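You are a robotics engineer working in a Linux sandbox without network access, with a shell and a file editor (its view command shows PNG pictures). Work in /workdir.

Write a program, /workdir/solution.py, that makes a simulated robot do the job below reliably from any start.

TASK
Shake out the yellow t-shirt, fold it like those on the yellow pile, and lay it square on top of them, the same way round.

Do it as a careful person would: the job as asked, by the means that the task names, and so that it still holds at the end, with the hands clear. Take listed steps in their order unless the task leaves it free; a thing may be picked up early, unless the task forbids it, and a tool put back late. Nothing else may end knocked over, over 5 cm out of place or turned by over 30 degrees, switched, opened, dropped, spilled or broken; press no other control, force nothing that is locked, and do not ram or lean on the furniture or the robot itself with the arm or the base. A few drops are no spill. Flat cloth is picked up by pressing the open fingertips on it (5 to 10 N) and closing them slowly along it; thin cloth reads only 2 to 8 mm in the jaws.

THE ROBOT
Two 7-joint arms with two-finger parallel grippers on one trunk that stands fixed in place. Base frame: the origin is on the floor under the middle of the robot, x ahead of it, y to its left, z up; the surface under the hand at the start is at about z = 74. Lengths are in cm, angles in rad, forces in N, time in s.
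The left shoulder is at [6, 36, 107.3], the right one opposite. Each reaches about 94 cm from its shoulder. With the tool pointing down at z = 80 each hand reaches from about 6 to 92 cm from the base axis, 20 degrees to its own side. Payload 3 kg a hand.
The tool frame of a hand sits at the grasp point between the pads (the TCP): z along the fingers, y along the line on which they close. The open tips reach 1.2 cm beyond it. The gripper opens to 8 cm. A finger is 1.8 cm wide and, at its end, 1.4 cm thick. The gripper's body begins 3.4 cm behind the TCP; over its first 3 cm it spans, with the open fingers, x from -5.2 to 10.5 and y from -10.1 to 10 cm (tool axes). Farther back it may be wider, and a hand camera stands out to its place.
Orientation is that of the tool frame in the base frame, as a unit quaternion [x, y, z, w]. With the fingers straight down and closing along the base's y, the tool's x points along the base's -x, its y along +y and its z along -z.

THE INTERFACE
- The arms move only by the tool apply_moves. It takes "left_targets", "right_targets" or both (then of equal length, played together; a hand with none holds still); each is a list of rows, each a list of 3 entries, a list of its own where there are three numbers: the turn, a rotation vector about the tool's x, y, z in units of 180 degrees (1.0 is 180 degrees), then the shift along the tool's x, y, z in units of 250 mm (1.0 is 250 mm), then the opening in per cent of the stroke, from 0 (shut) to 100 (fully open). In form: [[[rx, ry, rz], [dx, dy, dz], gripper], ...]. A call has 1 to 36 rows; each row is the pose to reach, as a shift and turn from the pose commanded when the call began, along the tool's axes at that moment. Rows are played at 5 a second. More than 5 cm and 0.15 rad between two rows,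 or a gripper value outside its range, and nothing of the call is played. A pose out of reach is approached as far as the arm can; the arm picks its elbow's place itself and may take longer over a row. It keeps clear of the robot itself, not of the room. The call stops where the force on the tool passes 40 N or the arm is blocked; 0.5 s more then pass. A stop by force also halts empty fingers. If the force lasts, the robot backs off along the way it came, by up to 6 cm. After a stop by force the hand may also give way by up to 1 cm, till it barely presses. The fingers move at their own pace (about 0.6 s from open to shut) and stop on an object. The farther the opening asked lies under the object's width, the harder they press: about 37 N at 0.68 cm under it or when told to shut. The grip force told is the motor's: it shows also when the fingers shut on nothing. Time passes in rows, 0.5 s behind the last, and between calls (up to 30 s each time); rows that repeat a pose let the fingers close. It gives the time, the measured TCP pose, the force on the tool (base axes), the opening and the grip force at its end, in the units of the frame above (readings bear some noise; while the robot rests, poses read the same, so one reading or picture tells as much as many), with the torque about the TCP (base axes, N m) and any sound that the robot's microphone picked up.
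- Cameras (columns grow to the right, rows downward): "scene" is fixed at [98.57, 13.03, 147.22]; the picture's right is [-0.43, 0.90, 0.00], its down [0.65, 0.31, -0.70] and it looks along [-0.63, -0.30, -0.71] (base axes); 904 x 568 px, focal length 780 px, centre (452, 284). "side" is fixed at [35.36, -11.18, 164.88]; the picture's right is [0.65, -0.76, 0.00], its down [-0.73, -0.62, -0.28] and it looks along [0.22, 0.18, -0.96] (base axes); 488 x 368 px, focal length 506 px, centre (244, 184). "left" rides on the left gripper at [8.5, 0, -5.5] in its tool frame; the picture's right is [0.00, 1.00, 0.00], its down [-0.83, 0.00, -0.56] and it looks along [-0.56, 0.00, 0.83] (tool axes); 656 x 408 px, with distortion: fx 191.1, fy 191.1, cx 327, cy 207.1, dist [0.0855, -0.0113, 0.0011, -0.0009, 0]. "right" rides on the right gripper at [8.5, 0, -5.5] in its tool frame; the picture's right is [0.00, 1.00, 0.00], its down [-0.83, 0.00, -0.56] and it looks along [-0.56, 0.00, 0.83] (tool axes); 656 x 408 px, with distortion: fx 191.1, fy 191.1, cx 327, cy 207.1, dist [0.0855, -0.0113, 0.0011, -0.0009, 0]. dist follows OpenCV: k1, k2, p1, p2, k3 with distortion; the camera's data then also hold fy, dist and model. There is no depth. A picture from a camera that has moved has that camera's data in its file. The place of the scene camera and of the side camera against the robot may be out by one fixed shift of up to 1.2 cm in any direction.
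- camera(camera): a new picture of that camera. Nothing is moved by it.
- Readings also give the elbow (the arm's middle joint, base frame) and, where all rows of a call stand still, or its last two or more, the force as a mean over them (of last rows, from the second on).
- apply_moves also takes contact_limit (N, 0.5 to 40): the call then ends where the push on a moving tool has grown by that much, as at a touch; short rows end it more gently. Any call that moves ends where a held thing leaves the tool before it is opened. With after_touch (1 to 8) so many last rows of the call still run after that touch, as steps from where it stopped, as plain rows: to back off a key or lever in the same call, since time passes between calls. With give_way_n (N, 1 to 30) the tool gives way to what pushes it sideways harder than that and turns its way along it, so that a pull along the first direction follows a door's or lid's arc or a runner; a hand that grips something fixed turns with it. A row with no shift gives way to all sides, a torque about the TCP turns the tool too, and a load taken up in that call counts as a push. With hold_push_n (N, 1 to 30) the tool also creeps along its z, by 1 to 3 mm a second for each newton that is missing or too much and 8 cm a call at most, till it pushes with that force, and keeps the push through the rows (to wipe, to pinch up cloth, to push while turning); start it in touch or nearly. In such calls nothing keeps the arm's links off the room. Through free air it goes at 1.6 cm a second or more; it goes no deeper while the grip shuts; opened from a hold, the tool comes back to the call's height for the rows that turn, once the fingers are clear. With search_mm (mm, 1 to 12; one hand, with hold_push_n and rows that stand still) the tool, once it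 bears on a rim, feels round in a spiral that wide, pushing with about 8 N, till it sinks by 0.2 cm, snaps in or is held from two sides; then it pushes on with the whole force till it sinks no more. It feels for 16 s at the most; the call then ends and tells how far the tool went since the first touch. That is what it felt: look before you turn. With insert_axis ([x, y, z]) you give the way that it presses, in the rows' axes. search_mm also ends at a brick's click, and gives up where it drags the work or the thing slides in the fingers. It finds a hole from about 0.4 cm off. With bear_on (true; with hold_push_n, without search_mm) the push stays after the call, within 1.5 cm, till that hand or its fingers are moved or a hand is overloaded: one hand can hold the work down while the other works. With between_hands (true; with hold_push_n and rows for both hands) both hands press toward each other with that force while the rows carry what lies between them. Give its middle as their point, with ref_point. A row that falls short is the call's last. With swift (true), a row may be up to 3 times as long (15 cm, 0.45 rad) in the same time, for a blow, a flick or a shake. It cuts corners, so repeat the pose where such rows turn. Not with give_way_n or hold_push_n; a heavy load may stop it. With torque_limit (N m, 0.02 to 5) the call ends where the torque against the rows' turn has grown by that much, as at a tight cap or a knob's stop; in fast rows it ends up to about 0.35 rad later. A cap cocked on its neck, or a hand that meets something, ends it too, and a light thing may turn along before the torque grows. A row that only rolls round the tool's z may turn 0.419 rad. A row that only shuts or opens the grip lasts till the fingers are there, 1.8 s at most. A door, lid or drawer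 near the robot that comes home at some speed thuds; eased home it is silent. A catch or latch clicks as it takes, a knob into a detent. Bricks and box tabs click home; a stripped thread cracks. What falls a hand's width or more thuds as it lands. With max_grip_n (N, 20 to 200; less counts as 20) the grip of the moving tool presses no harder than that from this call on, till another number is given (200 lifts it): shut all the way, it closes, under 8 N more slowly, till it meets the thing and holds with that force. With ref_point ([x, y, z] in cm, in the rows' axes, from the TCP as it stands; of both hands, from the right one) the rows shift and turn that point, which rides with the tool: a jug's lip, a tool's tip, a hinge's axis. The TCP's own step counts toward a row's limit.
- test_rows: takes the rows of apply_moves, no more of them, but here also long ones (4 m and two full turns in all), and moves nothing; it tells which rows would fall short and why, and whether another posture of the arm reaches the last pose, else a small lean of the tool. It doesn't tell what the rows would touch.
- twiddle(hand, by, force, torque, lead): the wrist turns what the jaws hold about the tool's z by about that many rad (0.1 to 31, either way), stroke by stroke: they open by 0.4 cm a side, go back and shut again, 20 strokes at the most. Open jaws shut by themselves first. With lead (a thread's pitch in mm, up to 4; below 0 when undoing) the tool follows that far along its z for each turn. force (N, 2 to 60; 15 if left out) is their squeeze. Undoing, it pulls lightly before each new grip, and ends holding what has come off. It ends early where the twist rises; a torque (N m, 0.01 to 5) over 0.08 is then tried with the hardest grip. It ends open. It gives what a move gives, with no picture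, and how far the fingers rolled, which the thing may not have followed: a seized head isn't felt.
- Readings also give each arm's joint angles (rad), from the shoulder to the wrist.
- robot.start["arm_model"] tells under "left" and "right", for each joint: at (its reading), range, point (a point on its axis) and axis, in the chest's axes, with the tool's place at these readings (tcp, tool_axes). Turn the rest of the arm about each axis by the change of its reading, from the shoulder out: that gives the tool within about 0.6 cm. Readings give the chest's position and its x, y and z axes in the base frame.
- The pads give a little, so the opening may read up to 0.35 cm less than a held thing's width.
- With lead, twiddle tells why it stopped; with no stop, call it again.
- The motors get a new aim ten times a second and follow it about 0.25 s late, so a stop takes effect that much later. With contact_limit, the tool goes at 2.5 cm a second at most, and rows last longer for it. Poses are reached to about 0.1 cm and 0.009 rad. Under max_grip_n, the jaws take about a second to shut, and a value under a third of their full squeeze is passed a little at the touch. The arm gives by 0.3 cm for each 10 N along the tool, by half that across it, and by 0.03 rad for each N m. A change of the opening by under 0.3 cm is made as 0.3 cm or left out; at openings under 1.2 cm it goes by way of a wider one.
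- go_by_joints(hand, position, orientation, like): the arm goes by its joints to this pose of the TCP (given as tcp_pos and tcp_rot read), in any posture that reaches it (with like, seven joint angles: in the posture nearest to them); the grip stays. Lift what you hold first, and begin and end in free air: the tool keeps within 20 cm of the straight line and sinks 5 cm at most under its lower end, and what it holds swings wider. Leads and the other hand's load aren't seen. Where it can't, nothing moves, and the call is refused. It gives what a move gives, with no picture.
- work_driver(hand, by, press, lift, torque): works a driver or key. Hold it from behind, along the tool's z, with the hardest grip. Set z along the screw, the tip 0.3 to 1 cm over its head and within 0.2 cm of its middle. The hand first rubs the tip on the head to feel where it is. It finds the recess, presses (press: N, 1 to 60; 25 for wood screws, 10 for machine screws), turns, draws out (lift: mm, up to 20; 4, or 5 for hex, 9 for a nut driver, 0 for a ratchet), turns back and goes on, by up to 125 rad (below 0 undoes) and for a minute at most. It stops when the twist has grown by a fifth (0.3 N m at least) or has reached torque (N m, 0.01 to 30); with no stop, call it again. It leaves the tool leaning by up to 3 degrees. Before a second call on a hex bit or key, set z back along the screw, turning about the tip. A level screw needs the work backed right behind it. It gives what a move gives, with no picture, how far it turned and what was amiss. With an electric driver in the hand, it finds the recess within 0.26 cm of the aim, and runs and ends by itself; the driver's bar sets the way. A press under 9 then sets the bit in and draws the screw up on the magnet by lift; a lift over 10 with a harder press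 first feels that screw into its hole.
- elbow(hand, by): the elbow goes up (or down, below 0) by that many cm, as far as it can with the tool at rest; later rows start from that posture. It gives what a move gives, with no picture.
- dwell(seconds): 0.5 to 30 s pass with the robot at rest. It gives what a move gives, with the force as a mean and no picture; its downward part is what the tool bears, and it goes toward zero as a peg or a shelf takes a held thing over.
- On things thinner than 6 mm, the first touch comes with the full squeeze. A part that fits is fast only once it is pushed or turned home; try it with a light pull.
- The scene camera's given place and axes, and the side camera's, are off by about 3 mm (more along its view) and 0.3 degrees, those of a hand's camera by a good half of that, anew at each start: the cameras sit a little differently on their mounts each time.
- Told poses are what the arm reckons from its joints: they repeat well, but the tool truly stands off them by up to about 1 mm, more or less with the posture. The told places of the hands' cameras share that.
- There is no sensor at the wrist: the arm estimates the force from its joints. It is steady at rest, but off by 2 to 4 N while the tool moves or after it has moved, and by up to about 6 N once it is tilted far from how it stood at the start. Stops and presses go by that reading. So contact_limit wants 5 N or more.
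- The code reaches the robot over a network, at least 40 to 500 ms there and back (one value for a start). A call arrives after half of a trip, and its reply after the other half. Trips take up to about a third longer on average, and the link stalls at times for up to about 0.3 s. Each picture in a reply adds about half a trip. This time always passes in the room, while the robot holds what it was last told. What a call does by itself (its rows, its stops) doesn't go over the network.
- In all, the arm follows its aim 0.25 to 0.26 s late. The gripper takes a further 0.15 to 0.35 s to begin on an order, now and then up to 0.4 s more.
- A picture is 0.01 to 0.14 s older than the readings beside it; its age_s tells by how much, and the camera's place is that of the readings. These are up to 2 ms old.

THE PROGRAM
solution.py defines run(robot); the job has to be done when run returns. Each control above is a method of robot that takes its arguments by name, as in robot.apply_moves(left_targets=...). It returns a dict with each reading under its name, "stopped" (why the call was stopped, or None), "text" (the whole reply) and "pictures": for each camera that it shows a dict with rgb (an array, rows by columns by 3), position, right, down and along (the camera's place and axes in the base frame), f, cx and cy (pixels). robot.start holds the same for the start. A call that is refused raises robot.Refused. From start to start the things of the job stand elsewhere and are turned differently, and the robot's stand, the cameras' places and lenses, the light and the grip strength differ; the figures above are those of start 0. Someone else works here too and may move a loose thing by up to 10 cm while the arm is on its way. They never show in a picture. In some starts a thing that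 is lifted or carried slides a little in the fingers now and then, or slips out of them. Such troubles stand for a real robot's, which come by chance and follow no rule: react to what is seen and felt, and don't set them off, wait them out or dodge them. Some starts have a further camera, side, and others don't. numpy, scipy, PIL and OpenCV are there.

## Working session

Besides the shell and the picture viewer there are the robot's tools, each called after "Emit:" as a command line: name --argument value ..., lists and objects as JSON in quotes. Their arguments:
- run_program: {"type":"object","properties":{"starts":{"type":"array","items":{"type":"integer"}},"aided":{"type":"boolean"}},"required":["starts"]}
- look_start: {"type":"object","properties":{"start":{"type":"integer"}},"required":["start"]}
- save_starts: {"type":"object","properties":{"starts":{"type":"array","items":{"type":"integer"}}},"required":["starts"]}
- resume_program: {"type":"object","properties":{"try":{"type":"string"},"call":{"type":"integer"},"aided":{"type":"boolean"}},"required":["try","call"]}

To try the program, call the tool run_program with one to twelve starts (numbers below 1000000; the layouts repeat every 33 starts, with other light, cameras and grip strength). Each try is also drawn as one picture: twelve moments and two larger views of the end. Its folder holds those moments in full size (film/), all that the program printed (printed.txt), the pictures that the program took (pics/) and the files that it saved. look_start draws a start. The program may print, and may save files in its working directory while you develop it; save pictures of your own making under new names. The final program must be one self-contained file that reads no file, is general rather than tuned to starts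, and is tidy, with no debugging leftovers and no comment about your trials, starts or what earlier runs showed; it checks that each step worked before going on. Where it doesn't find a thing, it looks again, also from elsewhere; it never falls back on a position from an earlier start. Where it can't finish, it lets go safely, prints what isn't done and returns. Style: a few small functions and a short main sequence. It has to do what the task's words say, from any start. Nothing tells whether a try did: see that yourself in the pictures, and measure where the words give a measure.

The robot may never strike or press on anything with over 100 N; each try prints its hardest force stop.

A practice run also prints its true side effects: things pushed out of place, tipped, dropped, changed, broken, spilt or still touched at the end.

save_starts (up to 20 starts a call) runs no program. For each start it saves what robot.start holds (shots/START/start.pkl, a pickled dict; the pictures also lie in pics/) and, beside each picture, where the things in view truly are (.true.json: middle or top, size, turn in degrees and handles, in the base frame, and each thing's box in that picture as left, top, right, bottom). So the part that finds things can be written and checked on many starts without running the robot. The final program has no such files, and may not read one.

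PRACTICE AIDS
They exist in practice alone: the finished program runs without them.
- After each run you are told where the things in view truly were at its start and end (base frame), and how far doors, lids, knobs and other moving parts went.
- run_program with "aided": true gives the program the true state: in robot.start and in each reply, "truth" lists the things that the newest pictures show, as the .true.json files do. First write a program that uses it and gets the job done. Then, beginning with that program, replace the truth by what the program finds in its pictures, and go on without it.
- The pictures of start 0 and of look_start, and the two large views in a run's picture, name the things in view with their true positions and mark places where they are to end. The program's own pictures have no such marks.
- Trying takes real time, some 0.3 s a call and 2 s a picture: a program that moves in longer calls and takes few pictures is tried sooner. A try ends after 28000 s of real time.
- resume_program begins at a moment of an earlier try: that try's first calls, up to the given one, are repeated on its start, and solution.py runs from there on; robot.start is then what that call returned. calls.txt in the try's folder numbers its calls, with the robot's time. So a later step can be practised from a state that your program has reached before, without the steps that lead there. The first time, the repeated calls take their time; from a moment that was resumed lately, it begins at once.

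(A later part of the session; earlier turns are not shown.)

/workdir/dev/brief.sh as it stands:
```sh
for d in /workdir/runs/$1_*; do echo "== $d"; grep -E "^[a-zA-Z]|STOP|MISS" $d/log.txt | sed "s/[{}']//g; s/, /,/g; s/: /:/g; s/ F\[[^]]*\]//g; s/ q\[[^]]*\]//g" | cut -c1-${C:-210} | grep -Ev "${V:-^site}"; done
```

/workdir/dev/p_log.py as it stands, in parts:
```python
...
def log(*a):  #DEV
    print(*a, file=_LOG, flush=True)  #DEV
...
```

```bash
cd /workdir; C=170 V="^tension|^run-up" sh dev/brief.sh 025 | head -330
```

```text
== /workdir/runs/025_start0
site [55.4,-43.4] -3.118 [20.5,22.8,3.4,31.2,37.0,6.6,6.6,4.6]
tail [46.2,4.2] [-0.2,-1.0] length 48.7
tail [46.0,-8.6] [0.2,-1.0] length 58.2
fit [57.1,-8.5] 136.6 coll:(1.0,1.0),shou:(1.0,1.0),slee:(0.7,1.0),cuff:(0.0,1.0),armp:(0.0,1.0),side:(0.0,0.8),hem:(0.0,0.0) [-16.8,43.6]
fit [45.5,-18.5] 86.5 coll:(1.0,1.0),shou:(0.4,1.0),slee:(0.0,1.0),cuff:(0.0,0.9),armp:(0.0,0.8),side:(0.0,1.0),hem:(0.2,0.6) 73.0 67.0
line [-9.8,1.0] [-9.8,46.0] True True
strip [52.8,-17.2] 1.57 [20.3,46.6] 0.944 431 [-1.5,13.3]
pile [55.4,-43.3] -3.117 [20.5,22.8] 0.94
pile [55.4,-43.3] -3.118 [20.5,22.8] 0.94
pile [54.7,-38.1] -3.047 [20.5,22.9] 0.93
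strip [52.8,-17.4] 1.57 [20.3,46.8] 0.942 419 [-1.5,13.5]
stack [-1.7,-1.7] [1.2,1.2] 473 [-0.3,0.3]
pile [54.7,-37.7] -3.058 [23.1,25.2] 0.93
pile [54.5,-41.0] -3.142 [22.8,25.3] 0.94
pile [54.4,-41.7] 3.119 [23.0,25.3] 0.94
pile [54.4,-41.8] 3.119 [23.0,25.3] 0.94
END None
== /workdir/runs/025_start10
site [45.7,-43.6] -3.112 [20.3,22.7,3.6,21.5,37.0,6.4,6.4,0.0]
tail [45.6,4.8] [-0.7,-0.8] length 48.1
tail [49.2,-0.3] [-0.2,-1.0] length 51.8
fit [28.1,-12.9] 63.7 coll:(0.0,0.1),shou:(0.0,1.0),slee:(0.0,1.0),cuff:(0.0,0.9),armp:(0.0,1.0),side:(0.0,0.9),hem:(0.7,0.6) [12.0,44.5]
tail [48.9,-1.7] [0.4,-0.9] length 52.9
fit [9.4,-2.5] 20.5 coll:(0.0,0.0),shou:(0.0,0.0),slee:(0.0,0.0),cuff:(0.0,0.1),armp:(0.0,0.3),side:(0.2,0.9),hem:(0.4,0.8) [23.4,38.2]
[57] t=129.1 w=1483 n=11 g25 hold_push_n l:[33.1,-14.0,75.2] y-1.63 L-0.00,0.00 o2.5 STOP stopped in row 8 (left hand):the force on the tool passed its limit at 40 N (the
tail [45.4,-3.5] [-0.1,-1.0] length 54.3
fit [51.8,-8.0] 135.1 coll:(1.0,1.0),shou:(1.0,1.0),slee:(0.3,1.0),cuff:(0.0,1.0),armp:(0.0,0.5),side:(0.0,0.2),hem:(0.0,0.0) [-18.8,39.7]
fit [81.2,3.8] -174.5 coll:(0.0,0.0),shou:(0.0,0.0),slee:(0.0,0.0),cuff:(0.0,0.0),armp:(0.0,0.0),side:(0.7,0.1),hem:(0.9,1.0) 58.0 67.0
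SETBACK the shirt does not lie open
straighten left 195.7 [0.023,-0.56,-0.361,2.456,-0.202,1.22,-0.222]
straighten right 200.9 [-0.093,-0.553,-0.202,2.48,-0.108,1.213,-0.232]
tail [51.7,-1.3] [-0.1,-1.0] length 52.7
fit [53.9,-8.3] 130.3 coll:(1.0,1.0),shou:(1.0,1.0),slee:(0.4,1.0),cuff:(0.0,0.9),armp:(0.0,0.8),side:(0.0,0.9),hem:(0.0,0.0) [-13.6,42.2]
fit [45.3,-19.4] 91.5 coll:(0.8,0.9),shou:(0.0,0.6),slee:(0.0,1.0),cuff:(0.0,1.0),armp:(0.0,0.8),side:(0.0,1.0),hem:(0.5,1.0) 66.0 64.0
line [-9.8,2.1] [-9.8,46.3] True False
fit [44.6,-17.0] 90.5 coll:(1.0,1.0),shou:(0.3,1.0),slee:(0.0,1.0),cuff:(0.0,1.0),armp:(0.0,0.8),side:(0.0,1.0),hem:(0.5,1.0) 0.0 0.0
line [-9.8,0.8] [-9.8,47.0] False True
fit [44.1,-18.2] 89.7 coll:(1.0,1.0),shou:(0.3,1.0),slee:(0.0,1.0),cuff:(0.0,1.0),armp:(0.0,0.8),side:(0.0,1.0),hem:(0.5,1.0) 0.0 3.0
line [-9.8,0.6] [-9.8,46.8] True True
[136] t=330.1 w=3111 n=11 g30 hold_push_n r:[53.9,-16.2,75.5] y1.57 L-0.00,-0.00 o0.91 l:[54.1,27.2,75.6] y-1.58 L-0.00,0.00 o0.94 STOP stopped in row 10 (left hand):the 
strip [54.3,-17.9] 1.58 [19.4,47.5] 0.977 498 [-1.5,14.7]
pile [45.8,-43.6] -3.117 [20.3,22.6] 0.94
[151] t=366.8 w=3390 n=11 g4 hold_push_n l:[60.0,6.2,76.0] y-3.13 L-0.39,-0.05 o1.13 r:[48.6,6.0,76.0] y0.01 L0.39,0.08 o1.25 STOP stopped in row 10 (left hand):the held 
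stack [-0.2,-2.0] [2.5,1.0] 519 [0.7,-0.7]
END None
== /workdir/runs/025_start12
site [50.9,-28.5] 3.142 [20.3,22.6,3.6,26.5,37.0,12.5,12.5,0.0]
tail [48.1,17.7] [-0.2,-1.0] length 49.6
tail [44.4,7.7] [0.0,-1.0] length 57.2
fit [57.4,-0.7] 139.6 coll:(1.0,1.0),shou:(1.0,1.0),slee:(0.9,1.0),cuff:(0.6,1.0),armp:(0.7,0.8),side:(0.0,0.7),hem:(0.0,0.0) [-17.4,41.6]
fit [45.7,-12.0] 88.9 coll:(0.0,0.0),shou:(0.0,0.3),slee:(0.0,1.0),cuff:(0.0,1.0),armp:(0.0,0.8),side:(0.0,0.9),hem:(0.3,0.7) 176.0 193.0
line [-9.8,2.4] [-9.8,46.3] True False
fit [45.4,-11.0] 89.6 coll:(1.0,1.0),shou:(0.5,1.0),slee:(0.0,1.0),cuff:(0.0,1.0),armp:(0.0,0.8),side:(0.0,1.0),hem:(0.5,1.0) 0.0 0.0
line [-9.8,1.0] [-9.8,46.4] False True
fit [44.1,-11.7] 88.5 coll:(1.0,1.0),shou:(0.3,1.0),slee:(0.0,1.0),cuff:(0.0,1.0),armp:(0.0,0.7),side:(0.0,1.0),hem:(0.5,1.0) 12.0 9.0
line [-9.8,0.3] [-9.8,47.0] True True
strip [53.8,-12.1] 1.57 [20.8,47.5] 0.96 444 [-2.2,14.3]
pile [50.9,-28.5] 3.142 [20.3,22.6] 0.95
stack [-2.3,-1.6] [2.9,1.1] 469 [0.2,-0.3]
SETBACK the shirt does not lie square on the pile
[98] t=265.1 w=2500 n=11 g52 hold_push_n r:[50.8,-28.5,80.1] y-0.00 L-0.00,-0.00 o0.69 STOP stopped in row 10 (right hand):the held thing left the tool; the commanded pos
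straighten left 296.5 [0.073,-0.145,0.033,1.986,0.024,1.508,0.103]
straighten right 300.6 [0.398,0.101,0.147,1.688,0.091,1.518,0.534]
tail [52.0,38.7] [-0.0,-1.0] length 34.5
tail [53.6,9.7] [-0.2,-1.0] length 56.0
fit [17.9,0.3] 47.7 coll:(0.0,0.0),shou:(0.0,0.0),slee:(0.0,0.5),cuff:(0.0,0.8),armp:(0.0,0.8),side:(0.0,1.0),hem:(0.4,1.0) [12.2,41.9]
tail [42.9,13.7] [0.2,-1.0] length 52.9
fit [17.2,36.7] -46.3 coll:(0.0,0.0),shou:(0.0,0.0),slee:(0.0,0.0),cuff:(0.0,0.0),armp:(0.0,0.0),side:(0.6,0.1),hem:(0.6,1.0) [15.8,12.0]
[163] t=445.1 w=3730 n=11 g28 hold_push_n l:[35.8,-9.8,75.2] y-1.48 L-0.00,0.00 o3.5 STOP stopped in row 7 (left hand):the force on the tool passed its limit at 40 N (the
tail [45.7,10.2] [0.5,-0.9] length 55.3
fit [54.4,-0.4] 139.2 coll:(1.0,1.0),shou:(1.0,1.0),slee:(0.6,1.0),cuff:(0.0,0.9),armp:(0.0,0.8),side:(0.0,0.5),hem:(0.0,0.0) [-18.8,39.3]
fit [80.9,12.5] 179.8 coll:(0.0,0.0),shou:(0.0,0.0),slee:(0.0,0.0),cuff:(0.0,0.0),armp:(0.0,0.0),side:(0.7,0.0),hem:(0.9,1.0) 85.0 113.0
SETBACK the shirt does not lie open
END the shirt does not lie open
== /workdir/runs/025_start15
site [60.3,-38.4] -3.118 [20.3,22.6,3.6,36.2,37.0,8.0,8.0,4.4]
tail [44.1,8.6] [-0.4,-0.9] length 49.2
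tail [48.5,-3.6] [0.4,-0.9] length 58.2
fit [57.1,-7.4] 136.7 coll:(1.0,1.0),shou:(1.0,1.0),slee:(0.6,1.0),cuff:(0.0,1.0),armp:(0.0,0.8),side:(0.0,0.8),hem:(0.0,0.0) [-17.1,43.7]
fit [44.9,-18.3] 86.2 coll:(0.0,0.5),shou:(0.0,0.9),slee:(0.0,1.0),cuff:(0.0,0.9),armp:(0.0,0.8),side:(0.0,1.0),hem:(0.7,1.0) 67.0 65.0
line [-9.8,1.6] [-9.8,46.4] True True
strip [53.6,-15.4] 1.57 [20.1,47.1] 0.972 487 [-1.5,14.2]
pile [60.3,-38.4] -3.118 [20.3,22.6] 0.94
pile [60.3,-38.4] -3.118 [20.3,22.6] 0.94
pile [59.6,-33.4] -3.07 [20.3,22.5] 0.94
strip [53.6,-15.4] 1.57 [20.1,47.1] 0.972 478 [-1.6,14.1]
stack [-1.2,-1.1] [1.4,1.4] 488 [0.2,0.4]
pile [59.1,-33.3] 3.142 [22.8,24.0] 0.94
pile [58.3,-36.9] 3.061 [22.7,24.1] 0.94
pile [58.2,-37.3] 3.031 [22.7,24.1] 0.94
END None
== /workdir/runs/025_start17
site [75.7,-33.5] -3.118 [20.4,22.7,3.6,51.0,49.0,8.0,25.3,21.8]
tail [58.2,14.2] [-0.2,-1.0] length 48.5
tail [58.8,2.2] [0.2,-1.0] length 57.5
fit [67.6,-5.8] 136.6 coll:(1.0,1.0),shou:(1.0,1.0),slee:(0.2,1.0),cuff:(0.0,0.9),armp:(0.0,1.0),side:(0.0,0.7),hem:(0.0,0.0) [-16.9,41.5]
fit [58.0,-17.9] 93.2 coll:(0.0,0.2),shou:(0.0,0.5),slee:(0.0,1.0),cuff:(0.0,1.0),armp:(0.0,0.8),side:(0.0,1.0),hem:(0.2,1.0) 59.0 69.0
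line [-9.8,2.4] [-9.8,45.3] True False
fit [57.7,-15.0] 92.1 coll:(1.0,1.0),shou:(0.1,1.0),slee:(0.0,1.0),cuff:(0.0,1.0),armp:(0.0,0.8),side:(0.0,1.0),hem:(0.3,1.0) 0.0 0.0
line [-9.8,0.8] [-9.8,46.8] False True
fit [56.2,-15.9] 88.1 coll:(0.9,1.0),shou:(0.0,1.0),slee:(0.0,1.0),cuff:(0.0,1.0),armp:(0.0,0.7),side:(0.0,1.0),hem:(0.4,1.0) 23.0 26.0
line [-9.8,0.4] [-9.8,46.8] True True
strip [66.7,1.5] 1.6 [19.8,47.5] 0.971 446 [-1.3,14.0]
pile [75.6,-33.5] -3.109 [20.4,22.7] 0.94
pile [75.6,-33.5] -3.111 [20.4,22.8] 0.94
pile [74.8,-11.7] -3.031 [20.4,22.8] 0.93
strip [66.6,1.7] 1.6 [19.8,47.3] 0.973 438 [-1.4,13.8]
stack [-3.5,-3.8] [3.7,-0.0] 345 [2.2,-1.2]
SETBACK the shirt does not lie square on the pile
pile [74.8,-11.7] -3.031 [20.4,22.8] 0.94
pile [77.2,-33.1] -3.094 [20.4,22.7] 0.94
straighten left 360.8 [0.169,0.255,-0.016,1.485,0.042,1.604,0.152]
straighten right 363.9 [0.052,0.731,-0.045,0.894,0.04,1.707,0.017]
tail [62.7,36.8] [-0.6,-0.8] length 32.0
tail [60.0,40.8] [-0.4,-0.9] length 28.5
SETBACK the shirt is not in view
END the shirt is not in view
== /workdir/runs/025_start19
site [50.6,-48.6] -3.117 [20.3,22.6,3.4,26.2,37.0,1.4,1.4,5.6]
tail [45.3,-1.4] [-0.4,-0.9] length 49.0
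tail [49.0,-13.0] [0.5,-0.9] length 57.7
fit [55.9,-13.3] 136.4 coll:(1.0,1.0),shou:(1.0,1.0),slee:(0.6,1.0),cuff:(0.0,0.9),armp:(0.0,1.0),side:(0.0,0.6),hem:(0.0,0.0) [-17.2,42.4]
fit [81.9,4.8] -179.2 coll:(0.0,0.0),shou:(0.0,0.0),slee:(0.0,0.0),cuff:(0.2,0.0),armp:(0.0,0.0),side:(0.0,0.9),hem:(1.0,1.0) 64.0 61.0
SETBACK the shirt does not lie open
straighten left 126.8 [-0.176,-0.546,-0.147,2.489,-0.075,1.197,-0.279]
straighten right 128.2 [0.087,-0.59,-0.346,2.48,-0.208,1.234,-0.133]
[56] t=137.3 w=1324 n=11 g33 hold_push_n l:[36.5,21.4,75.2] y-1.02 L-0.00,0.00 o2.52 STOP stopped in row 9 (left hand):the force on the tool passed its limit at 40 N (the
tail [46.2,-0.5] [-0.2,-1.0] length 48.3
tail [41.3,-4.9] [-0.4,-0.9] length 52.1
fit [20.8,23.6] -54.9 coll:(0.0,0.0),shou:(0.0,0.0),slee:(0.6,0.0),cuff:(0.9,0.0),armp:(0.7,0.0),side:(1.0,0.0),hem:(1.0,0.3) [15.5,6.2]
[84] t=219.8 w=2106 n=11 g21 hold_push_n l:[33.7,-18.3,75.2] y-2.30 L-0.00,0.00 o3.8 STOP stopped in row 7 (left hand):the force on the tool passed its limit at 40 N (the
tail [45.6,-7.3] [-0.0,-1.0] length 53.4
fit [48.4,-14.7] 130.7 coll:(1.0,1.0),shou:(0.9,1.0),slee:(0.1,1.0),cuff:(0.0,1.0),armp:(0.0,0.0),side:(0.0,0.0),hem:(0.0,0.0) [-19.3,39.9]
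fit [44.3,-23.4] 88.8 coll:(0.9,0.0),shou:(0.1,0.9),slee:(0.0,0.9),cuff:(0.0,0.6),armp:(0.0,0.8),side:(0.0,0.9),hem:(0.7,1.0) 113.0 130.0
line [-9.8,1.1] [-9.8,46.1] True True
strip [53.0,-21.9] 1.57 [20.7,46.3] 0.96 449 [-3.7,13.2]
pile [50.6,-48.6] -3.118 [20.3,22.6] 0.94
pile [50.6,-48.6] -3.118 [20.3,22.6] 0.94
pile [49.8,-42.7] -3.051 [20.3,22.6] 0.94
strip [53.0,-22.1] 1.57 [20.8,46.5] 0.954 433 [-3.8,13.3]
stack [-3.0,-1.2] [2.0,1.3] 429 [0.2,0.8]
SETBACK the shirt does not lie square on the pile
pile [49.3,-42.7] -2.94 [24.7,24.5] 0.89
pile [50.5,-46.1] -2.908 [24.4,24.4] 0.9
pile [50.7,-46.5] -2.897 [24.4,24.5] 0.9
pile [50.7,-46.6] -2.885 [24.4,24.5] 0.9
END the shirt does not lie square on the pile
== /workdir/runs/025_start24
site [60.6,-23.4] -3.113 [20.5,22.8,3.4,36.5,37.0,17.6,17.6,0.0]
tail [53.2,24.5] [0.0,-1.0] length 48.7
tail [37.7,15.1] [-0.3,-0.9] length 56.5
fit [57.1,3.7] 135.6 coll:(1.0,1.0),shou:(1.0,1.0),slee:(0.2,1.0),cuff:(0.0,1.0),armp:(0.0,1.0),side:(0.0,0.7),hem:(0.0,0.0) [-15.2,43.0]
fit [46.4,-6.9] 91.4 coll:(0.0,0.2),shou:(0.0,0.7),slee:(0.0,1.0),cuff:(0.0,0.9),armp:(0.0,0.8),side:(0.0,1.0),hem:(0.4,1.0) 62.0 72.0
line [-9.8,1.8] [-9.8,46.5] True True
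strip [53.5,-6.0] 1.58 [20.3,47.2] 0.957 510 [-1.1,14.1]
pile [60.7,-23.4] -3.112 [20.5,22.8] 0.94
stack [-1.8,-1.5] [3.8,1.1] 503 [-0.2,-0.2]
SETBACK the shirt does not lie square on the pile
straighten left 202.9 [-0.017,-0.154,0.023,1.993,0.005,1.504,-0.002]
straighten right 204.5 [0.442,0.216,0.187,1.545,0.08,1.555,0.623]
SETBACK the shirt is not in view
straighten left 241.7 [-0.262,-0.45,-0.229,2.393,-0.101,1.189,-0.435]
straighten right 243.1 [-0.318,-0.552,0.0,2.48,0.003,1.218,-0.319]
tail [53.4,42.2] [0.2,-1.0] length 36.1
tail [45.8,28.5] [0.1,-1.0] length 45.5
tail [41.8,30.5] [-0.1,-1.0] length 44.5
tail [51.5,28.7] [-0.0,-1.0] length 45.4
tail [46.8,28.0] [0.1,-1.0] length 45.8
tail [48.5,14.4] [-0.4,-0.9] length 56.0
fit [55.6,5.0] 137.3 coll:(1.0,1.0),shou:(1.0,1.0),slee:(0.4,1.0),cuff:(0.0,0.9),armp:(0.0,0.8),side:(0.0,0.7),hem:(0.0,0.0) [-16.5,40.5]
fit [47.4,-8.0] 92.9 coll:(0.0,0.2),shou:(0.0,0.8),slee:(0.0,1.0),cuff:(0.0,0.9),armp:(0.0,0.8),side:(0.0,1.0),hem:(0.3,0.9) 0.0 0.0
line [-9.8,1.9] [-9.8,46.6] False True
fit [45.1,-5.3] 90.6 coll:(1.0,1.0),shou:(0.3,1.0),slee:(0.0,1.0),cuff:(0.0,0.9),armp:(0.0,1.0),side:(0.0,1.0),hem:(0.5,1.0) 42.0 49.0
line [-9.8,0.3] [-9.8,46.8] True True
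strip [54.6,-6.2] 1.62 [20.2,47.0] 0.96 476 [-1.2,13.5]
pile [60.2,-23.5] -3.112 [20.4,22.7] 0.95
stack [-2.3,-1.6] [0.7,1.3] 475 [-0.6,-0.2]
END None
== /workdir/runs/025_start25
site [65.6,-43.6] -3.118 [20.5,22.8,3.2,41.0,39.0,6.4,9.2,15.9]
tail [47.4,3.6] [-0.3,-0.9] length 48.9
tail [43.5,-6.5] [-0.0,-1.0] length 56.9
fit [59.6,-8.6] 136.7 coll:(1.0,1.0),shou:(1.0,1.0),slee:(0.4,1.0),cuff:(0.0,1.0),armp:(0.0,0.8),side:(0.0,0.8),hem:(0.0,0.0) [-16.4,43.8]
fit [46.5,-20.0] 87.3 coll:(0.9,1.0),shou:(0.0,1.0),slee:(0.0,1.0),cuff:(0.0,0.9),armp:(0.0,0.8),side:(0.0,1.0),hem:(0.0,0.9) 61.0 49.0
line [-9.8,1.4] [-9.8,46.4] True True
strip [55.6,-15.4] 1.58 [20.0,47.3] 0.959 462 [-0.6,13.8]
pile [65.6,-43.6] 3.142 [20.5,22.6] 0.94
pile [65.6,-43.6] -3.113 [20.5,22.8] 0.94
pile [61.7,-18.6] -3.045 [38.1,27.3] 0.7
pile [61.7,-18.6] -3.054 [37.8,27.3] 0.75
pile [61.7,-18.6] -3.054 [37.7,27.2] 0.76
SETBACK the pile would not slide
pile [61.7,-18.6] -3.056 [37.6,27.2] 0.76
pile [62.8,-32.8] -2.79 [33.3,26.6] 0.79
pile [64.2,-36.0] -2.721 [32.1,26.3] 0.79
pile [65.0,-37.2] -2.678 [31.7,26.0] 0.8
SETBACK the pile would not slide
pile [65.1,-37.5] -2.678 [31.6,26.0] 0.8
pile [65.3,-37.8] -2.657 [31.7,26.0] 0.8
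pile [65.3,-37.7] -2.655 [31.8,26.0] 0.8
pile [65.2,-37.8] -2.678 [31.5,26.1] 0.8
SETBACK the pile would not slide
pile [65.3,-37.9] -2.652 [31.5,26.0] 0.8
pile [65.3,-38.0] -2.678 [31.4,26.1] 0.8
pile [65.3,-38.0] -2.678 [31.4,26.1] 0.8
pile [65.4,-38.0] -2.652 [31.6,25.9] 0.8
SETBACK the pile would not slide
pile [65.3,-37.9] -2.678 [31.4,26.2] 0.8
pile [65.3,-38.0] -2.678 [31.4,26.1] 0.8
pile [65.4,-38.0] -2.667 [31.5,26.1] 0.8
pile [65.4,-38.0] -2.667 [31.5,26.1] 0.8
END the pile would not slide
== /workdir/runs/025_start29
site [55.9,-38.5] 3.142 [20.3,22.6,2.6,32.0,37.0,8.0,8.0,0.5]
tail [47.2,10.0] [-0.1,-1.0] length 47.9
tail [37.6,6.6] [-0.3,-0.9] length 51.7
fit [81.0,12.2] -177.2 coll:(0.0,0.0),shou:(0.0,0.0),slee:(0.0,0.0),cuff:(0.0,0.0),armp:(0.0,0.0),side:(0.0,0.2),hem:(1.0,1.0) [-23.7,42.9]
tail [52.9,-0.5] [0.2,-1.0] length 56.1
fit [54.6,27.5] -134.9 coll:(1.0,1.0),shou:(1.0,1.0),slee:(1.0,0.2),cuff:(1.0,0.0),armp:(1.0,0.0),side:(0.5,0.0),hem:(0.1,0.0) [-17.8,7.1]
[57] t=143.4 w=1606 n=11 g25 hold_push_n l:[33.4,-13.6,75.2] y-1.98 L-0.00,0.00 o1.63 STOP stopped in row 9 (left hand):the force on the tool passed its limit at 40 N (th
tail [34.7,0.8] [-0.6,-0.8] length 56.6
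fit [58.2,-4.7] 142.5 coll:(1.0,1.0),shou:(1.0,1.0),slee:(1.0,1.0),cuff:(0.2,1.0),armp:(0.3,1.0),side:(0.0,0.7),hem:(0.0,0.0) [-18.6,41.0]
fit [82.0,5.1] 177.8 coll:(0.0,0.0),shou:(0.0,0.0),slee:(0.0,0.0),cuff:(0.0,0.0),armp:(0.0,0.0),side:(0.7,0.0),hem:(0.9,1.0) 64.0 66.0
SETBACK the shirt does not lie open
straighten left 220.8 [-0.051,-0.536,-0.325,2.452,-0.171,1.208,-0.269]
straighten right 222.7 [-0.33,-0.562,0.01,2.496,-0.002,1.206,-0.318]
tail [49.1,1.8] [0.4,-0.9] length 54.1
fit [54.9,-6.6] 133.5 coll:(1.0,1.0),shou:(1.0,1.0),slee:(0.5,1.0),cuff:(0.0,0.9),armp:(0.0,0.8),side:(0.0,0.8),hem:(0.0,0.0) [-15.7,42.5]
fit [44.4,-17.7] 87.8 coll:(0.0,0.0),shou:(0.0,0.3),slee:(0.0,1.0),cuff:(0.0,0.9),armp:(0.0,0.7),side:(0.0,1.0),hem:(0.5,1.0) 126.0 127.0
line [-9.8,2.8] [-9.8,46.7] True False
fit [44.3,-15.6] 89.7 coll:(1.0,1.0),shou:(0.3,1.0),slee:(0.0,1.0),cuff:(0.0,0.9),armp:(0.0,1.0),side:(0.0,1.0),hem:(0.4,1.0) 0.0 0.0
line [-9.8,0.7] [-9.8,46.2] False True
fit [43.7,-15.4] 90.4 coll:(1.0,1.0),shou:(0.2,1.0),slee:(0.0,1.0),cuff:(0.0,0.9),armp:(0.0,1.0),side:(0.0,1.0),hem:(0.4,1.0) 4.0 0.0
line [-9.8,0.5] [-9.8,46.6] True True
strip [53.8,-16.2] 1.57 [20.3,46.8] 0.959 415 [-3.1,13.6]
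pile [55.8,-38.5] -3.119 [20.4,22.8] 0.94
pile [55.8,-38.5] -3.119 [20.4,22.8] 0.94
strip [53.8,-16.2] 1.57 [20.3,46.8] 0.958 411 [-3.0,13.7]
stack [-2.2,-1.7] [3.7,0.7] 465 [0.2,0.1]
SETBACK the shirt does not lie square on the pile
END the shirt does not lie square on the pile
== /workdir/runs/025_start3
site [60.6,-48.5] -3.099 [20.4,22.8,3.0,36.2,37.0,1.5,3.0,14.5]
tail [48.8,-1.5] [-0.1,-1.0] length 49.1
tail [49.9,-13.6] [0.3,-1.0] length 58.2
fit [56.8,-14.7] 135.3 coll:(1.0,1.0),shou:(1.0,1.0),slee:(0.4,1.0),cuff:(0.0,1.0),armp:(0.0,0.8),side:(0.0,0.9),hem:(0.0,0.0) [-16.8,44.4]
fit [44.4,-24.5] 84.3 coll:(0.9,1.0),shou:(0.0,1.0),slee:(0.0,1.0),cuff:(0.0,1.0),armp:(0.0,0.8),side:(0.0,1.0),hem:(0.7,1.0) 44.0 11.0
line [-9.8,1.4] [-9.8,46.5] True True
strip [53.7,-21.3] 1.58 [19.2,47.6] 0.971 418 [-1.1,14.1]
pile [60.6,-48.6] -3.117 [20.4,22.7] 0.94
pile [60.7,-48.4] -3.113 [20.4,22.7] 0.94
[66] t=132.4 w=1437 n=7 g66 r:[60.8,-49.3,76.4] y-1.54 L-0.01,0.34 o8.0 STOP stopped in row 5 (right hand):the force on the tool passed its limit at 40 N (the reading
SETBACK stopped in row 5 (right hand):the force on the tool passed its limit at 40 N (the readings are from after the stop); the commanded pose is now the measured one
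pile [60.0,-38.0] -3.045 [20.9,22.7] 0.93
pile [60.2,-47.9] -3.117 [20.4,22.7] 0.94
straighten left 152.4 [0.072,-0.579,-0.361,2.478,-0.202,1.22,-0.169]
straighten right 154.2 [-0.072,0.176,-0.148,1.735,-0.016,1.421,-0.216]
tail [44.5,-10.3] [-0.5,-0.9] length 55.8
fit [16.2,23.5] -31.3 coll:(0.0,0.0),shou:(0.0,0.0),slee:(0.0,0.0),cuff:(0.0,0.0),armp:(0.0,0.0),side:(1.0,0.1),hem:(1.0,0.4) [15.1,15.2]
tail [43.4,-6.3] [0.2,-1.0] length 52.9
fit [12.9,-10.8] 31.8 coll:(0.0,0.0),shou:(0.0,0.0),slee:(0.0,0.0),cuff:(0.0,0.0),armp:(0.0,0.0),side:(0.1,0.9),hem:(1.0,0.3) [20.2,40.9]
tail [50.8,-2.5] [-0.1,-1.0] length 49.9
tail [44.8,3.2] [0.2,-1.0] length 45.7
tail [39.6,-2.6] [-0.3,-1.0] length 50.7
fit [82.8,3.3] -179.9 coll:(0.0,0.0),shou:(0.0,0.0),slee:(0.0,0.0),cuff:(0.0,0.0),armp:(0.0,0.0),side:(0.2,0.3),hem:(1.0,1.0) [-23.7,45.8]
tail [49.2,-4.2] [0.0,-1.0] length 51.1
fit [49.1,21.3] -140.2 coll:(1.0,1.0),shou:(1.0,0.6),slee:(1.0,0.0),cuff:(0.8,0.0),armp:(0.0,0.0),side:(0.0,0.0),hem:(0.0,0.0) [-12.2,5.6]
[173] t=401.3 w=3513 n=5 g18 swift l:[37.6,-11.0,84.0] y-1.77 L-0.01,-0.00 o4.48 MISS 5.7 
cp_pos:[42.01,-48.01,111.74]
right_tcp_rot:[-0.002,1.0,-0.003,-0.003]
right_contact_force:[2.2,-0.9,-1.3]
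right_moment:[0.11,0.38,-0.02]
right_opening:8.0
right_finger_force:0.0
right_joint angles:[-0.934,-0.648,0.522,2.48,0.314,1.258,-0.609]
right_elbow:[1.41,-22.79,136.82]
left joints allow a turn about the tools z of:[3.491,-1.92]
chest position:[0.02,0.01,107.3]
chest axes:[[1.0,0.0,0.0],[0.0,1.0,0.0],[0.0,0.0,1.0]]
stops so far:1,the hardest at 40 N
SETBACK the left hand fell short
END the left hand fell short
== /workdir/runs/025_start4
site [50.8,-18.6] -3.111 [20.6,22.9,3.0,26.5,37.0,22.4,22.4,0.0]
tail [47.2,29.4] [-0.4,-0.9] length 48.4
tail [50.2,20.0] [-0.1,-1.0] length 55.4
fit [19.7,6.1] 51.8 coll:(0.0,0.0),shou:(0.0,0.0),slee:(0.0,0.8),cuff:(0.0,0.8),armp:(0.0,0.0),side:(0.0,0.3),hem:(0.7,1.0) [13.3,44.7]
tail [47.1,21.5] [0.1,-1.0] length 54.3
fit [21.0,47.9] -50.1 coll:(0.0,0.0),shou:(0.0,0.0),slee:(0.0,0.0),cuff:(0.0,0.0),armp:(0.0,0.0),side:(0.7,0.1),hem:(0.6,1.0) [13.3,9.1]
tail [44.9,18.7] [0.2,-1.0] length 56.4
fit [56.5,10.1] 140.8 coll:(1.0,1.0),shou:(1.0,1.0),slee:(0.7,1.0),cuff:(0.0,1.0),armp:(0.0,0.8),side:(0.0,0.6),hem:(0.0,0.0) [-18.1,39.9]
fit [81.9,20.9] -178.7 coll:(0.0,0.0),shou:(0.0,0.0),slee:(0.0,0.0),cuff:(0.0,0.0),armp:(0.0,0.0),side:(0.7,0.2),hem:(0.9,1.0) 40.0 54.0
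SETBACK the shirt does not lie open
straighten left 203.0 [-0.543,-0.386,-0.021,2.353,-0.01,1.175,-0.562]
straighten right 205.4 [0.424,-0.689,-0.627,2.473,-0.401,1.278,0.037]
tail [47.4,18.7] [0.2,-1.0] length 56.3
fit [54.8,7.6] 132.3 coll:(1.0,1.0),shou:(1.0,1.0),slee:(0.3,1.0),cuff:(0.0,0.9),armp:(0.0,1.0),side:(0.0,0.8),hem:(0.0,0.0) [-15.0,43.0]
fit [45.1,-4.2] 87.6 coll:(0.0,0.8),shou:(0.0,0.9),slee:(0.0,1.0),cuff:(0.0,0.9),armp:(0.0,0.8),side:(0.0,1.0),hem:(0.6,1.0) 50.0 34.0
line [-9.8,2.0] [-9.8,46.4] True True
strip [53.4,-1.6] 1.57 [20.1,46.8] 0.959 436 [-1.3,13.7]
pile [50.8,-18.4] 3.142 [20.6,22.8] 0.95
stack [-1.1,-1.3] [3.6,0.4] 438 [1.5,-0.6]
SETBACK the shirt does not lie square on the pile
END the shirt does not lie square on the pile
== /workdir/runs/025_start7
site [45.6,-13.8] -3.118 [20.7,22.9,3.2,21.2,37.0,27.2,27.2,0.0]
tail [47.8,33.7] [-0.1,-1.0] length 48.7
tail [54.1,26.7] [-0.0,-1.0] length 54.3
fit [19.3,10.9] 51.4 coll:(0.0,0.0),shou:(0.0,0.1),slee:(0.0,0.7),cuff:(0.0,0.9),armp:(0.0,0.0),side:(0.0,0.2),hem:(0.7,1.0) [13.2,44.9]
tail [39.6,27.3] [-0.4,-0.9] length 54.2
[48] t=119.3 w=1464 n=11 g21 hold_push_n r:[39.5,27.3,75.2] y1.11 L-0.01,0.00 o3.83 STOP stopped in row 7 (right hand):the force on the tool passed its limit at 40 N (the
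fit [13.5,12.8] 32.3 coll:(0.0,0.0),shou:(0.0,0.0),slee:(0.0,0.0),cuff:(0.0,0.0),armp:(0.0,0.3),side:(0.2,0.7),hem:(1.0,0.6) [22.4,42.0]
tail [51.4,27.8] [0.4,-0.9] length 53.2
fit [12.4,46.3] -29.0 coll:(0.0,0.0),shou:(0.0,0.0),slee:(0.0,0.0),cuff:(0.0,0.0),armp:(0.0,0.0),side:(0.7,0.0),hem:(0.7,1.0) [18.6,17.9]
tail [42.3,27.7] [-0.0,-1.0] length 53.5
fit [16.7,48.0] -48.7 coll:(0.0,0.0),shou:(0.0,0.0),slee:(0.1,0.0),cuff:(0.8,0.0),armp:(0.0,0.0),side:(0.1,0.1),hem:(0.9,1.0) [19.2,9.0]
[92] t=239.4 w=2568 n=11 g40 hold_push_n l:[34.9,4.2,75.2] y-1.92 L0.00,0.00 o1.65 STOP stopped in row 9 (left hand):the force on the tool passed its limit at 40 N (the r
tail [47.1,23.7] [-0.1,-1.0] length 56.2
fit [55.5,13.1] 140.4 coll:(1.0,1.0),shou:(1.0,1.0),slee:(0.6,1.0),cuff:(0.0,1.0),armp:(0.0,1.0),side:(0.0,0.6),hem:(0.0,0.0) [-19.8,40.5]
fit [80.7,23.2] 179.0 coll:(0.0,0.0),shou:(0.0,0.0),slee:(0.0,0.0),cuff:(0.0,0.0),armp:(0.0,0.0),side:(0.7,0.1),hem:(0.9,1.0) 0.0 0.0
SETBACK the shirt does not lie open
straighten left 317.1 [-0.068,-0.408,-0.492,2.316,-0.201,1.197,-0.454]
straighten right 320.2 [0.534,-0.75,-0.7,2.463,-0.466,1.33,0.106]
[126] t=327.6 w=3176 n=11 g28 hold_push_n l:[36.7,50.4,75.2] y1.33 L-0.00,0.00 o1.65 STOP stopped in row 9 (left hand):the force on the tool passed its limit at 40 N (the
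[127] t=328.1 w=3184 n=1 g28 l:[36.7,50.4,75.2] y1.33 L0.00,0.00 o0.69 STOP stopped in row 1 (left hand):the force on the tool passed its limit at 40 N (the readings
tail [41.1,31.1] [-0.4,-0.9] length 51.2
fit [59.5,15.1] 143.8 coll:(1.0,1.0),shou:(1.0,1.0),slee:(1.0,1.0),cuff:(0.9,1.0),armp:(0.8,1.0),side:(0.1,0.6),hem:(0.0,0.0) [-17.2,40.4]
fit [42.2,1.4] 89.1 coll:(0.0,0.4),shou:(0.0,1.0),slee:(0.0,1.0),cuff:(0.0,0.9),armp:(0.0,0.7),side:(0.0,1.0),hem:(0.6,1.0) 4.0 10.0
line [-9.8,1.8] [-9.8,46.6] True True
```

```bash
cd /workdir; cat dev/pick.py; F=$(python3 dev/pick.py 025 ^stack all); echo $F | wc -w; Z=79.3 BOX=19,19,0.09 python3 dev/tv.py /tmp/m.png 4 $F
```

```text
"""pick.py run regex offset [starts]: files of the pictures just before log lines that match"""
import sys,glob,re,os
run,rx,which=sys.argv[1],sys.argv[2],sys.argv[3]
for d in sorted(glob.glob(f'/workdir/runs/{run}_*'),key=lambda d:int(d.split('start')[-1])):
    if len(sys.argv)>4 and d.split('start')[-1] not in sys.argv[4:]: continue
    last=None; out=[]
    for l in open(d+'/log.txt'):
        m=re.match(r'\[(\d+)\] look (left|right)',l)
        if m: last=f'{d}/c{int(m[1]):03d}_{m[2]}.png'
        elif re.match(rx,l): out.append(last)
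    print(*(out if which=='all' else out[int(which):][:1] if len(out)>max(int(which),-int(which)-1) else []))
11
```

View /tmp/m.png

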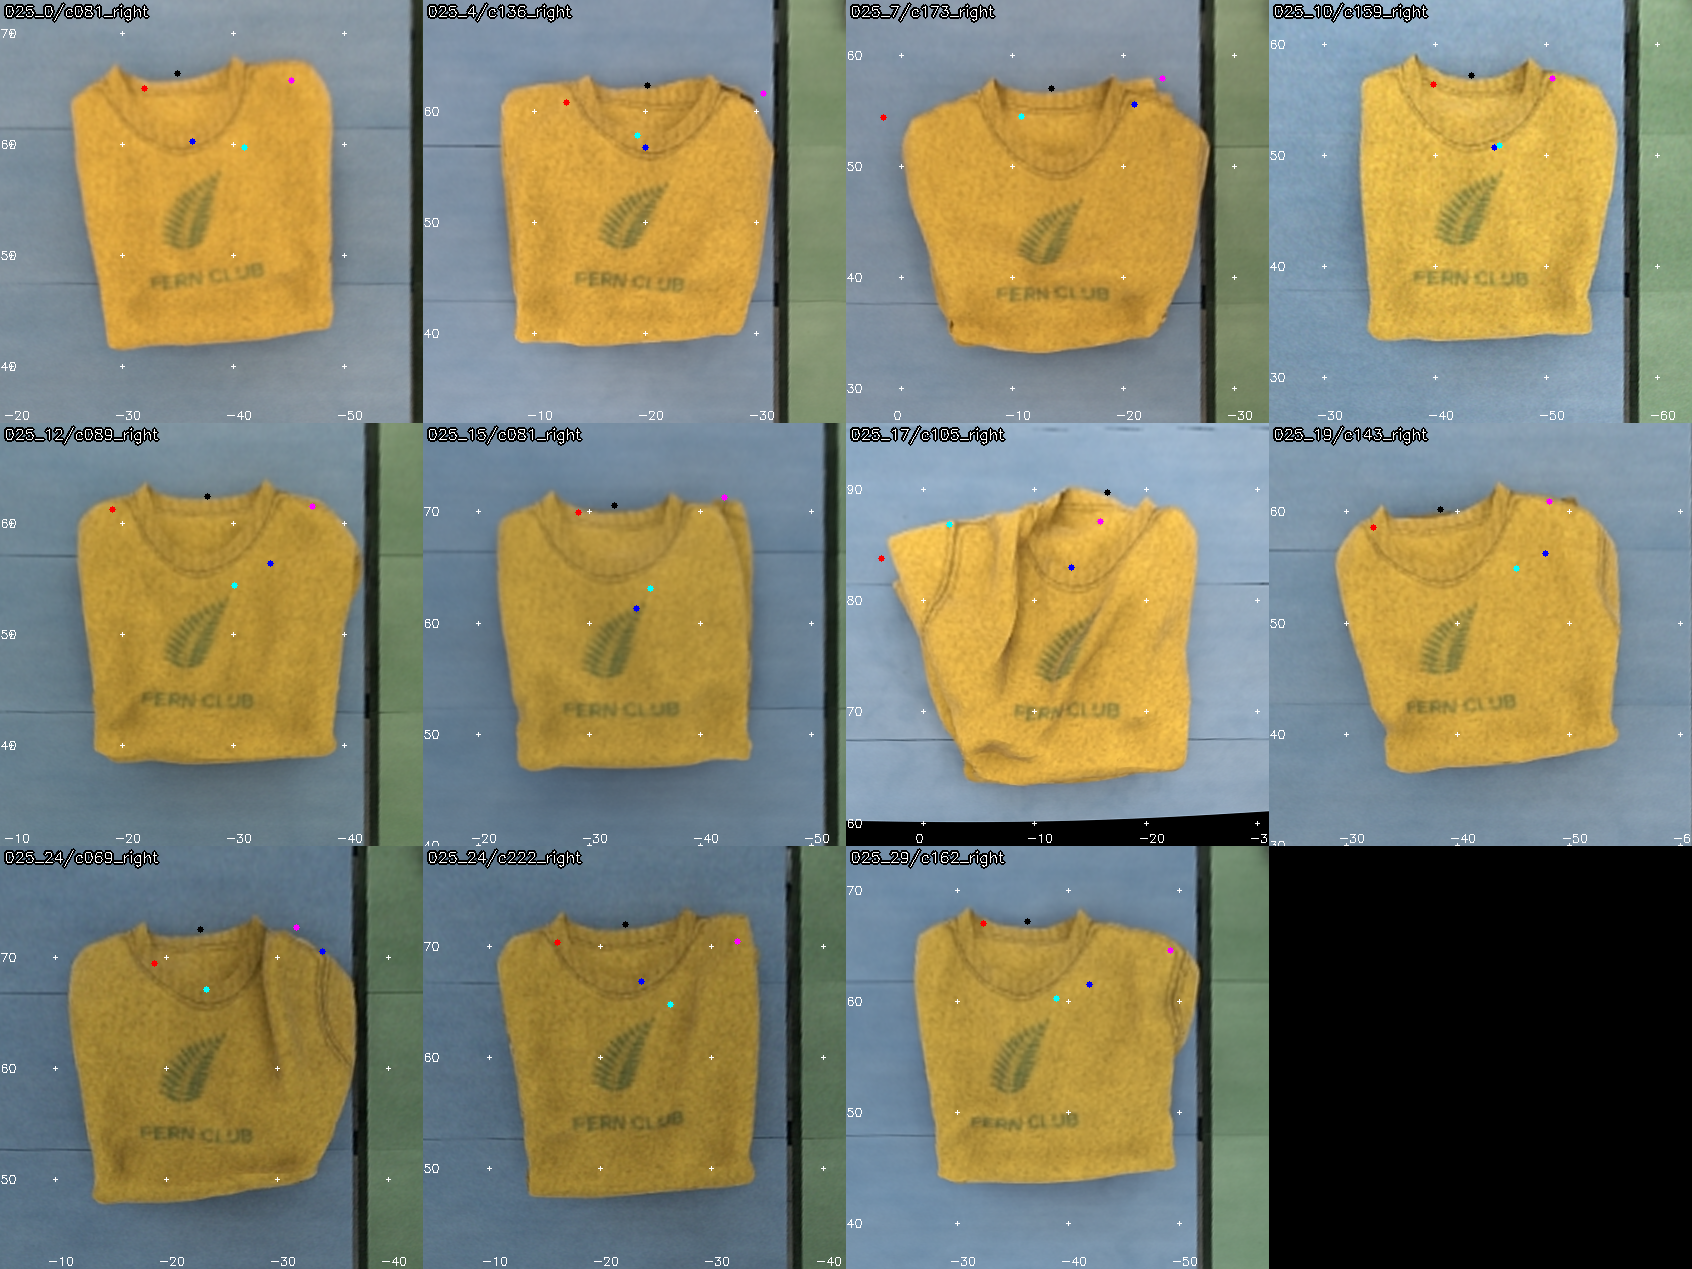

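```bash
cd /workdir; cat > dev/flare.py <<'EOF'
import sys,glob,re,ast,numpy as np
for d in sorted(glob.glob(f'/workdir/runs/{sys.argv[1]}_*'),key=lambda d:int(d.split('start')[-1])):
    own=None; out=[]; hands=None
    for l in open(d+'/log.txt'):
        m=re.search(r'look (\w+) own (\[\[.*?\]\]) neck (\[.*?\]) open \S+ top ([\d.]+)',l)
        if m:
            own=np.array(ast.literal_eval(m[2])); neck=np.array(ast.literal_eval(m[3])); top=m[4]
            if m[1]=='scene' and hands is not None and hands[0][2]>95:
                mid=(hands[0]+hands[1])/2
                out.append('   hang  u '+str(np.round(mid[1]-np.r_[own[:,1],neck[1]],1))+' dx '+str(np.round(np.r_[own[:,0],neck[0]]-mid[0],1))+' dz '+str(np.round(mid[2]-np.r_[own[:,2],neck[2]],1)))
        m=re.search(r'l:(\[.*?\]).* r:(\[.*?\])',l)
        if m: hands=[np.array(ast.literal_eval(g)) for g in m.groups()]
        if l.startswith('strip'):
            n=ast.literal_eval(re.findall(r'\[.*?\]',l)[0]); a=float(l.split()[3]); dn=np.array([np.cos(a),np.sin(a)]); sd=np.array([-dn[1],dn[0]])
            p=np.vstack([own,neck])[:,:2]-n
            out.append('   strip u '+str(np.round(p@sd,1))+' v '+str(np.round(p@dn,1))+' '+re.findall(r'\[.*?\]',l)[1])
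        m=re.match(r'pile (?:box )?(\[.*?\]) (\S+) (\[.*?\])',l)
        if m:
            c=np.array(ast.literal_eval(m[1])); a=float(m[2]); dn2=np.array([np.cos(a),np.sin(a)]); sd2=np.array([-dn2[1],dn2[0]])
            if 'box' not in l: c=c-dn2*11.4
        if l.startswith('stack'):
            p=np.vstack([own,neck])[:,:2]-c
            out.append('   laid  u '+str(np.round(p@sd2,1))+' v '+str(np.round(p@dn2,1))+' top '+top+' '+l.strip()[6:34])
    if any('laid' in o for o in out): print(d[-10:]); print(*[o for i,o in enumerate(out) if not (i+1<len(out) and 'strip' in o and 'strip' in out[i+1])],sep='\n')
EOF
python3 dev/flare.py 020; python3 dev/flare.py 025
```

```text
020_start0
   strip u [-6.3  0.2 -6.3  5.3 -1.8] v [47.7 42.7 12.2 10.5 -0.5] [19.4, 47.5]
   hang  u [-3.8  3.8 -0.4  2.8 -2.4] dx [-1.7 -1.8 -3.7  2.7 -1.5] dz [21.9 19.7 17.9 14.  22.4]
   laid  u [-2.8  4.8  0.6  3.7 -1.4] v [6.3 6.6 9.3 7.7 6.5] top 83.9 [0.1, 0.5] [1.3, 1.0] 354 [-
020_start1
   strip u [-4.7  2.3 -6.3  5.9 -1.5] v [48.1 46.  12.3  9.9 -0.1] [19.4, 47.8]
   hang  u [-4.4  4.  -1.   2.3 -1.4] dx [ 0.1  0.1 -1.5  1.4  0.8] dz [22.  22.2 16.9 16.9 23.6]
   laid  u [-7.   5.7 -0.3  3.5 -0.9] v [ 1.1  1.3  5.5  5.6 -1.1] top 82.4 [-1.5, -2.1] [1.3, 0.5] 423 
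020_start5
   strip u [-3.6  1.9 -6.8  5.9 -0.2] v [48.  44.9 11.4 10.8 -0.2] [19.2, 47.8]
   hang  u [-9.   5.4 -0.6  2.5  1.6] dx [-1.4 -0.4 -1.4  1.3  2.9] dz [22.5 22.5 17.9 17.9 24.4]
   laid  u [-9.4  5.6 -1.2  2.3  1.1] v [ 1.2  1.1  5.1  5.1 -1.4] top 82.0 [-1.8, -2.6] [1.3, 0.2] 432 
020_start6
   strip u [-3.5  4.3 -4.9  7.1 -0.3] v [48.1 47.3 11.7 10.3  0.5] [19.9, 47.6]
   hang  u [-1.7  6.8  0.   4.6 -0.3] dx [-1.4 -1.2 -1.2  1.5 -0.4] dz [22.7 23.2 18.4 15.8 23. ]
   laid  u [-3.5  6.9  0.1  4.7 -0.4] v [ 0.7  0.6  4.1  6.4 -0.5] top 82.3 [-1.1, -1.9] [1.8, 0.3] 444 
20_start13
   strip u [-3.2  3.4 -4.7  6.3 -0.2] v [47.1 46.7 11.5  9.8 -0.3] [19.8, 47.4]
   hang  u [-4.4  6.9 -0.1  3.5 -0.8] dx [-1.4 -1.1  0.4  2.1  2.2] dz [22.3 23.8 18.4 16.5 24.8]
   laid  u [-5.8  7.7 -0.   4.  -1. ] v [ 1.  -0.5  4.1  5.4 -1.8] top 83.0 [-1.6, -3.4] [0.4, -0.1] 471
20_start15
   strip u [-4.6  1.8 -6.   6.6 -1.7] v [48.  44.5 10.1  9.8 -0.2] [19.5, 47.0]
   hang  u [-3.8  5.9 -1.8  3.4 -2.8] dx [-2.5 -0.1 -2.2  1.9 -1.5] dz [22.3 22.  18.  15.6 22.5]
   laid  u [-3.7  6.9 -1.5  3.8 -1.9] v [5.6 3.4 6.1 6.2 5.5] top 83.2 [-1.3, 0.5] [1.0, 0.7] 495 [
025_start0
   strip u [-5.2  3.2 -7.   5.5 -1.8] v [47.5 47.1 11.3  8.7 -0.4] [20.3, 46.8]
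   laid  u [-5.1  8.1 -1.3  3.4 -2. ] v [ 0.6  1.   5.7  6.7 -0.5] top 81.9 [-1.7, -1.7] [1.2, 1.2] 473 
   hang  u [49.6 62.8 53.4 57.9 52.7] dx [16.8 16.2 11.6 10.5 18. ] dz [24.9 25.1 25.1 24.5 25.6]
025_start4
   strip u [-4.4  3.1 -6.   5.6 -0.7] v [47.2 46.  11.7  9.  -0.2] [20.1, 46.8]
   laid  u [-5.5 12.2  1.6  0.9  1.8] v [ 1.4  0.6  5.5  4.4 -0.1] top 81.4 [-1.1, -1.3] [3.6, 0.4] 438 
   hang  u [18.5 36.2 25.6 25.  25.8] dx [18.8 19.6 14.7 15.8 20.2] dz [35.2 38.4 35.7 34.6 35.6]
025_start7
   strip u [-4.4  3.  -7.6  6.3 -0.7] v [47.9 48.1 11.8  9.4  0.4] [19.8, 47.6]
   laid  u [-15.2   9.9   7.4  -2.8  -0.1] v [ 2.6 -0.9  1.4  2.5 -0. ] top 81.9 [-3.3, -1.1] [3.9, 0.9] 398 
   hang  u [ 5.2 30.2 27.8 17.6 20.2] dx [12.2 15.7 13.4 12.3 14.8] dz [40.3 40.  35.8 35.6 35.8]
25_start10
   strip u [-3.3  2.8 -5.1  6.5 -0.8] v [48.  47.  12.7 10.   0.1] [19.4, 47.5]
   laid  u [-3.5  7.2  1.8  2.2 -0.1] v [ 0.7  0.5  6.5  6.4 -0. ] top 81.8 [-0.2, -2.0] [2.5, 1.0] 519 
   hang  u [41.3 52.  46.8 47.2 44.7] dx [14.4 14.9  8.7  8.9 15.2] dz [35.6 35.7 36.  33.8 36.3]
25_start12
   strip u [-3.8  5.6 -3.5  4.9 -0.9] v [47.3 47.3 13.  10.9  0. ] [20.8, 47.5]
   laid  u [-9.4  8.6  4.8  1.6 -0.8] v [ 1.1  0.8  5.9  7.9 -0.1] top 82.2 [-2.3, -1.6] [2.9, 1.1] 469 
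   hang  u [-14.  -35.5  -3.2   0.6   8.6] dx [-3.4 -4.6  5.5 28.   1.1] dz [40.8 39.8 40.3 40.1 40.7]
25_start15
   strip u [-3.3  4.1 -5.   4.8 -0.6] v [47.3 47.5 12.8 10.1 -0.2] [20.1, 47.1]
   laid  u [-3.7  9.5  0.9  2.3 -0.4] v [0.8 0.4 9.8 8.1 0.3] top 81.9 [-1.2, -1.1] [1.4, 1.4] 488 
   hang  u [41.4 54.6 45.4 46.8 44.6] dx [18.3 17.9  9.  10.7 18.5] dz [34.8 34.3 34.2 32.8 35.3]
25_start17
   strip u [-3.4  2.4 -5.5  6.3  0.2] v [46.9 46.6 11.3  9.  -0.2] [19.8, 47.3]
   laid  u [-14.4   5.5   2.5  -8.    6.4] v [ 0.7 -0.4  3.4 -1.7 -2.9] top 82.1 [-3.5, -3.8] [3.7, -0.0] 345
   hang  u [-29.  -28.3 -26.2 -27.9 -27.5] dx [31.2 24.7 26.7 33.  36. ] dz [40.6 38.6 40.8 40.8 40.6]
25_start19
   strip u [-5.1  4.4 -2.3  7.  -3.1] v [47.2 45.9 10.2  9.8  0.1] [20.8, 46.5]
   laid  u [-9.5  6.5  5.8  3.1 -3.3] v [1.7 0.8 5.4 6.6 0.7] top 81.9 [-3.0, -1.2] [2.0, 1.3] 429 
   hang  u [44.4 60.  60.  57.4 50.2] dx [15.  18.2 13.6 12.  16.9] dz [25.2 24.2 24.2 24.4 25.2]
25_start24
   strip u [-3.5  5.1 -5.8  4.5  0. ] v [46.8 47.7 12.   9.  -0.2] [20.3, 47.2]
   laid  u [-4.2  8.7 10.9  0.4 -0.1] v [ 2.6 -0.3  1.9  5.  -0.4] top 82.4 [-1.8, -1.5] [3.8, 1.1] 503 
   strip u [-4.5  7.1 -6.1  6.   0. ] v [47.3 46.1 10.5 10.   0. ] [20.2, 47.0]
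   laid  u [-7.1  9.1  0.4  2.9 -1. ] v [ 1.1  1.5  4.8  7.  -0.3] top 82.1 [-2.3, -1.6] [0.7, 1.3] 475 
   hang  u [20.7 36.9 28.3 30.9 26.8] dx [28.3 28.4 24.8 22.7 29.9] dz [35.4 35.  35.8 35.4 36. ]
25_start29
   strip u [-3.3  6.5 -3.   6.1 -1.6] v [47.6 47.2 12.5 10.6 -0.1] [20.3, 46.8]
   laid  u [-5.8 10.9  3.5  0.5 -1.9] v [ 0.1  2.8  5.8  6.9 -0. ] top 82.3 [-2.2, -1.7] [3.7, 0.7] 465 
   hang  u [34.6 51.4 44.  41.  38.4] dx [25.  22.5 19.5 18.2 25.2] dz [36.3 36.3 34.7 34.8 36.1]
```

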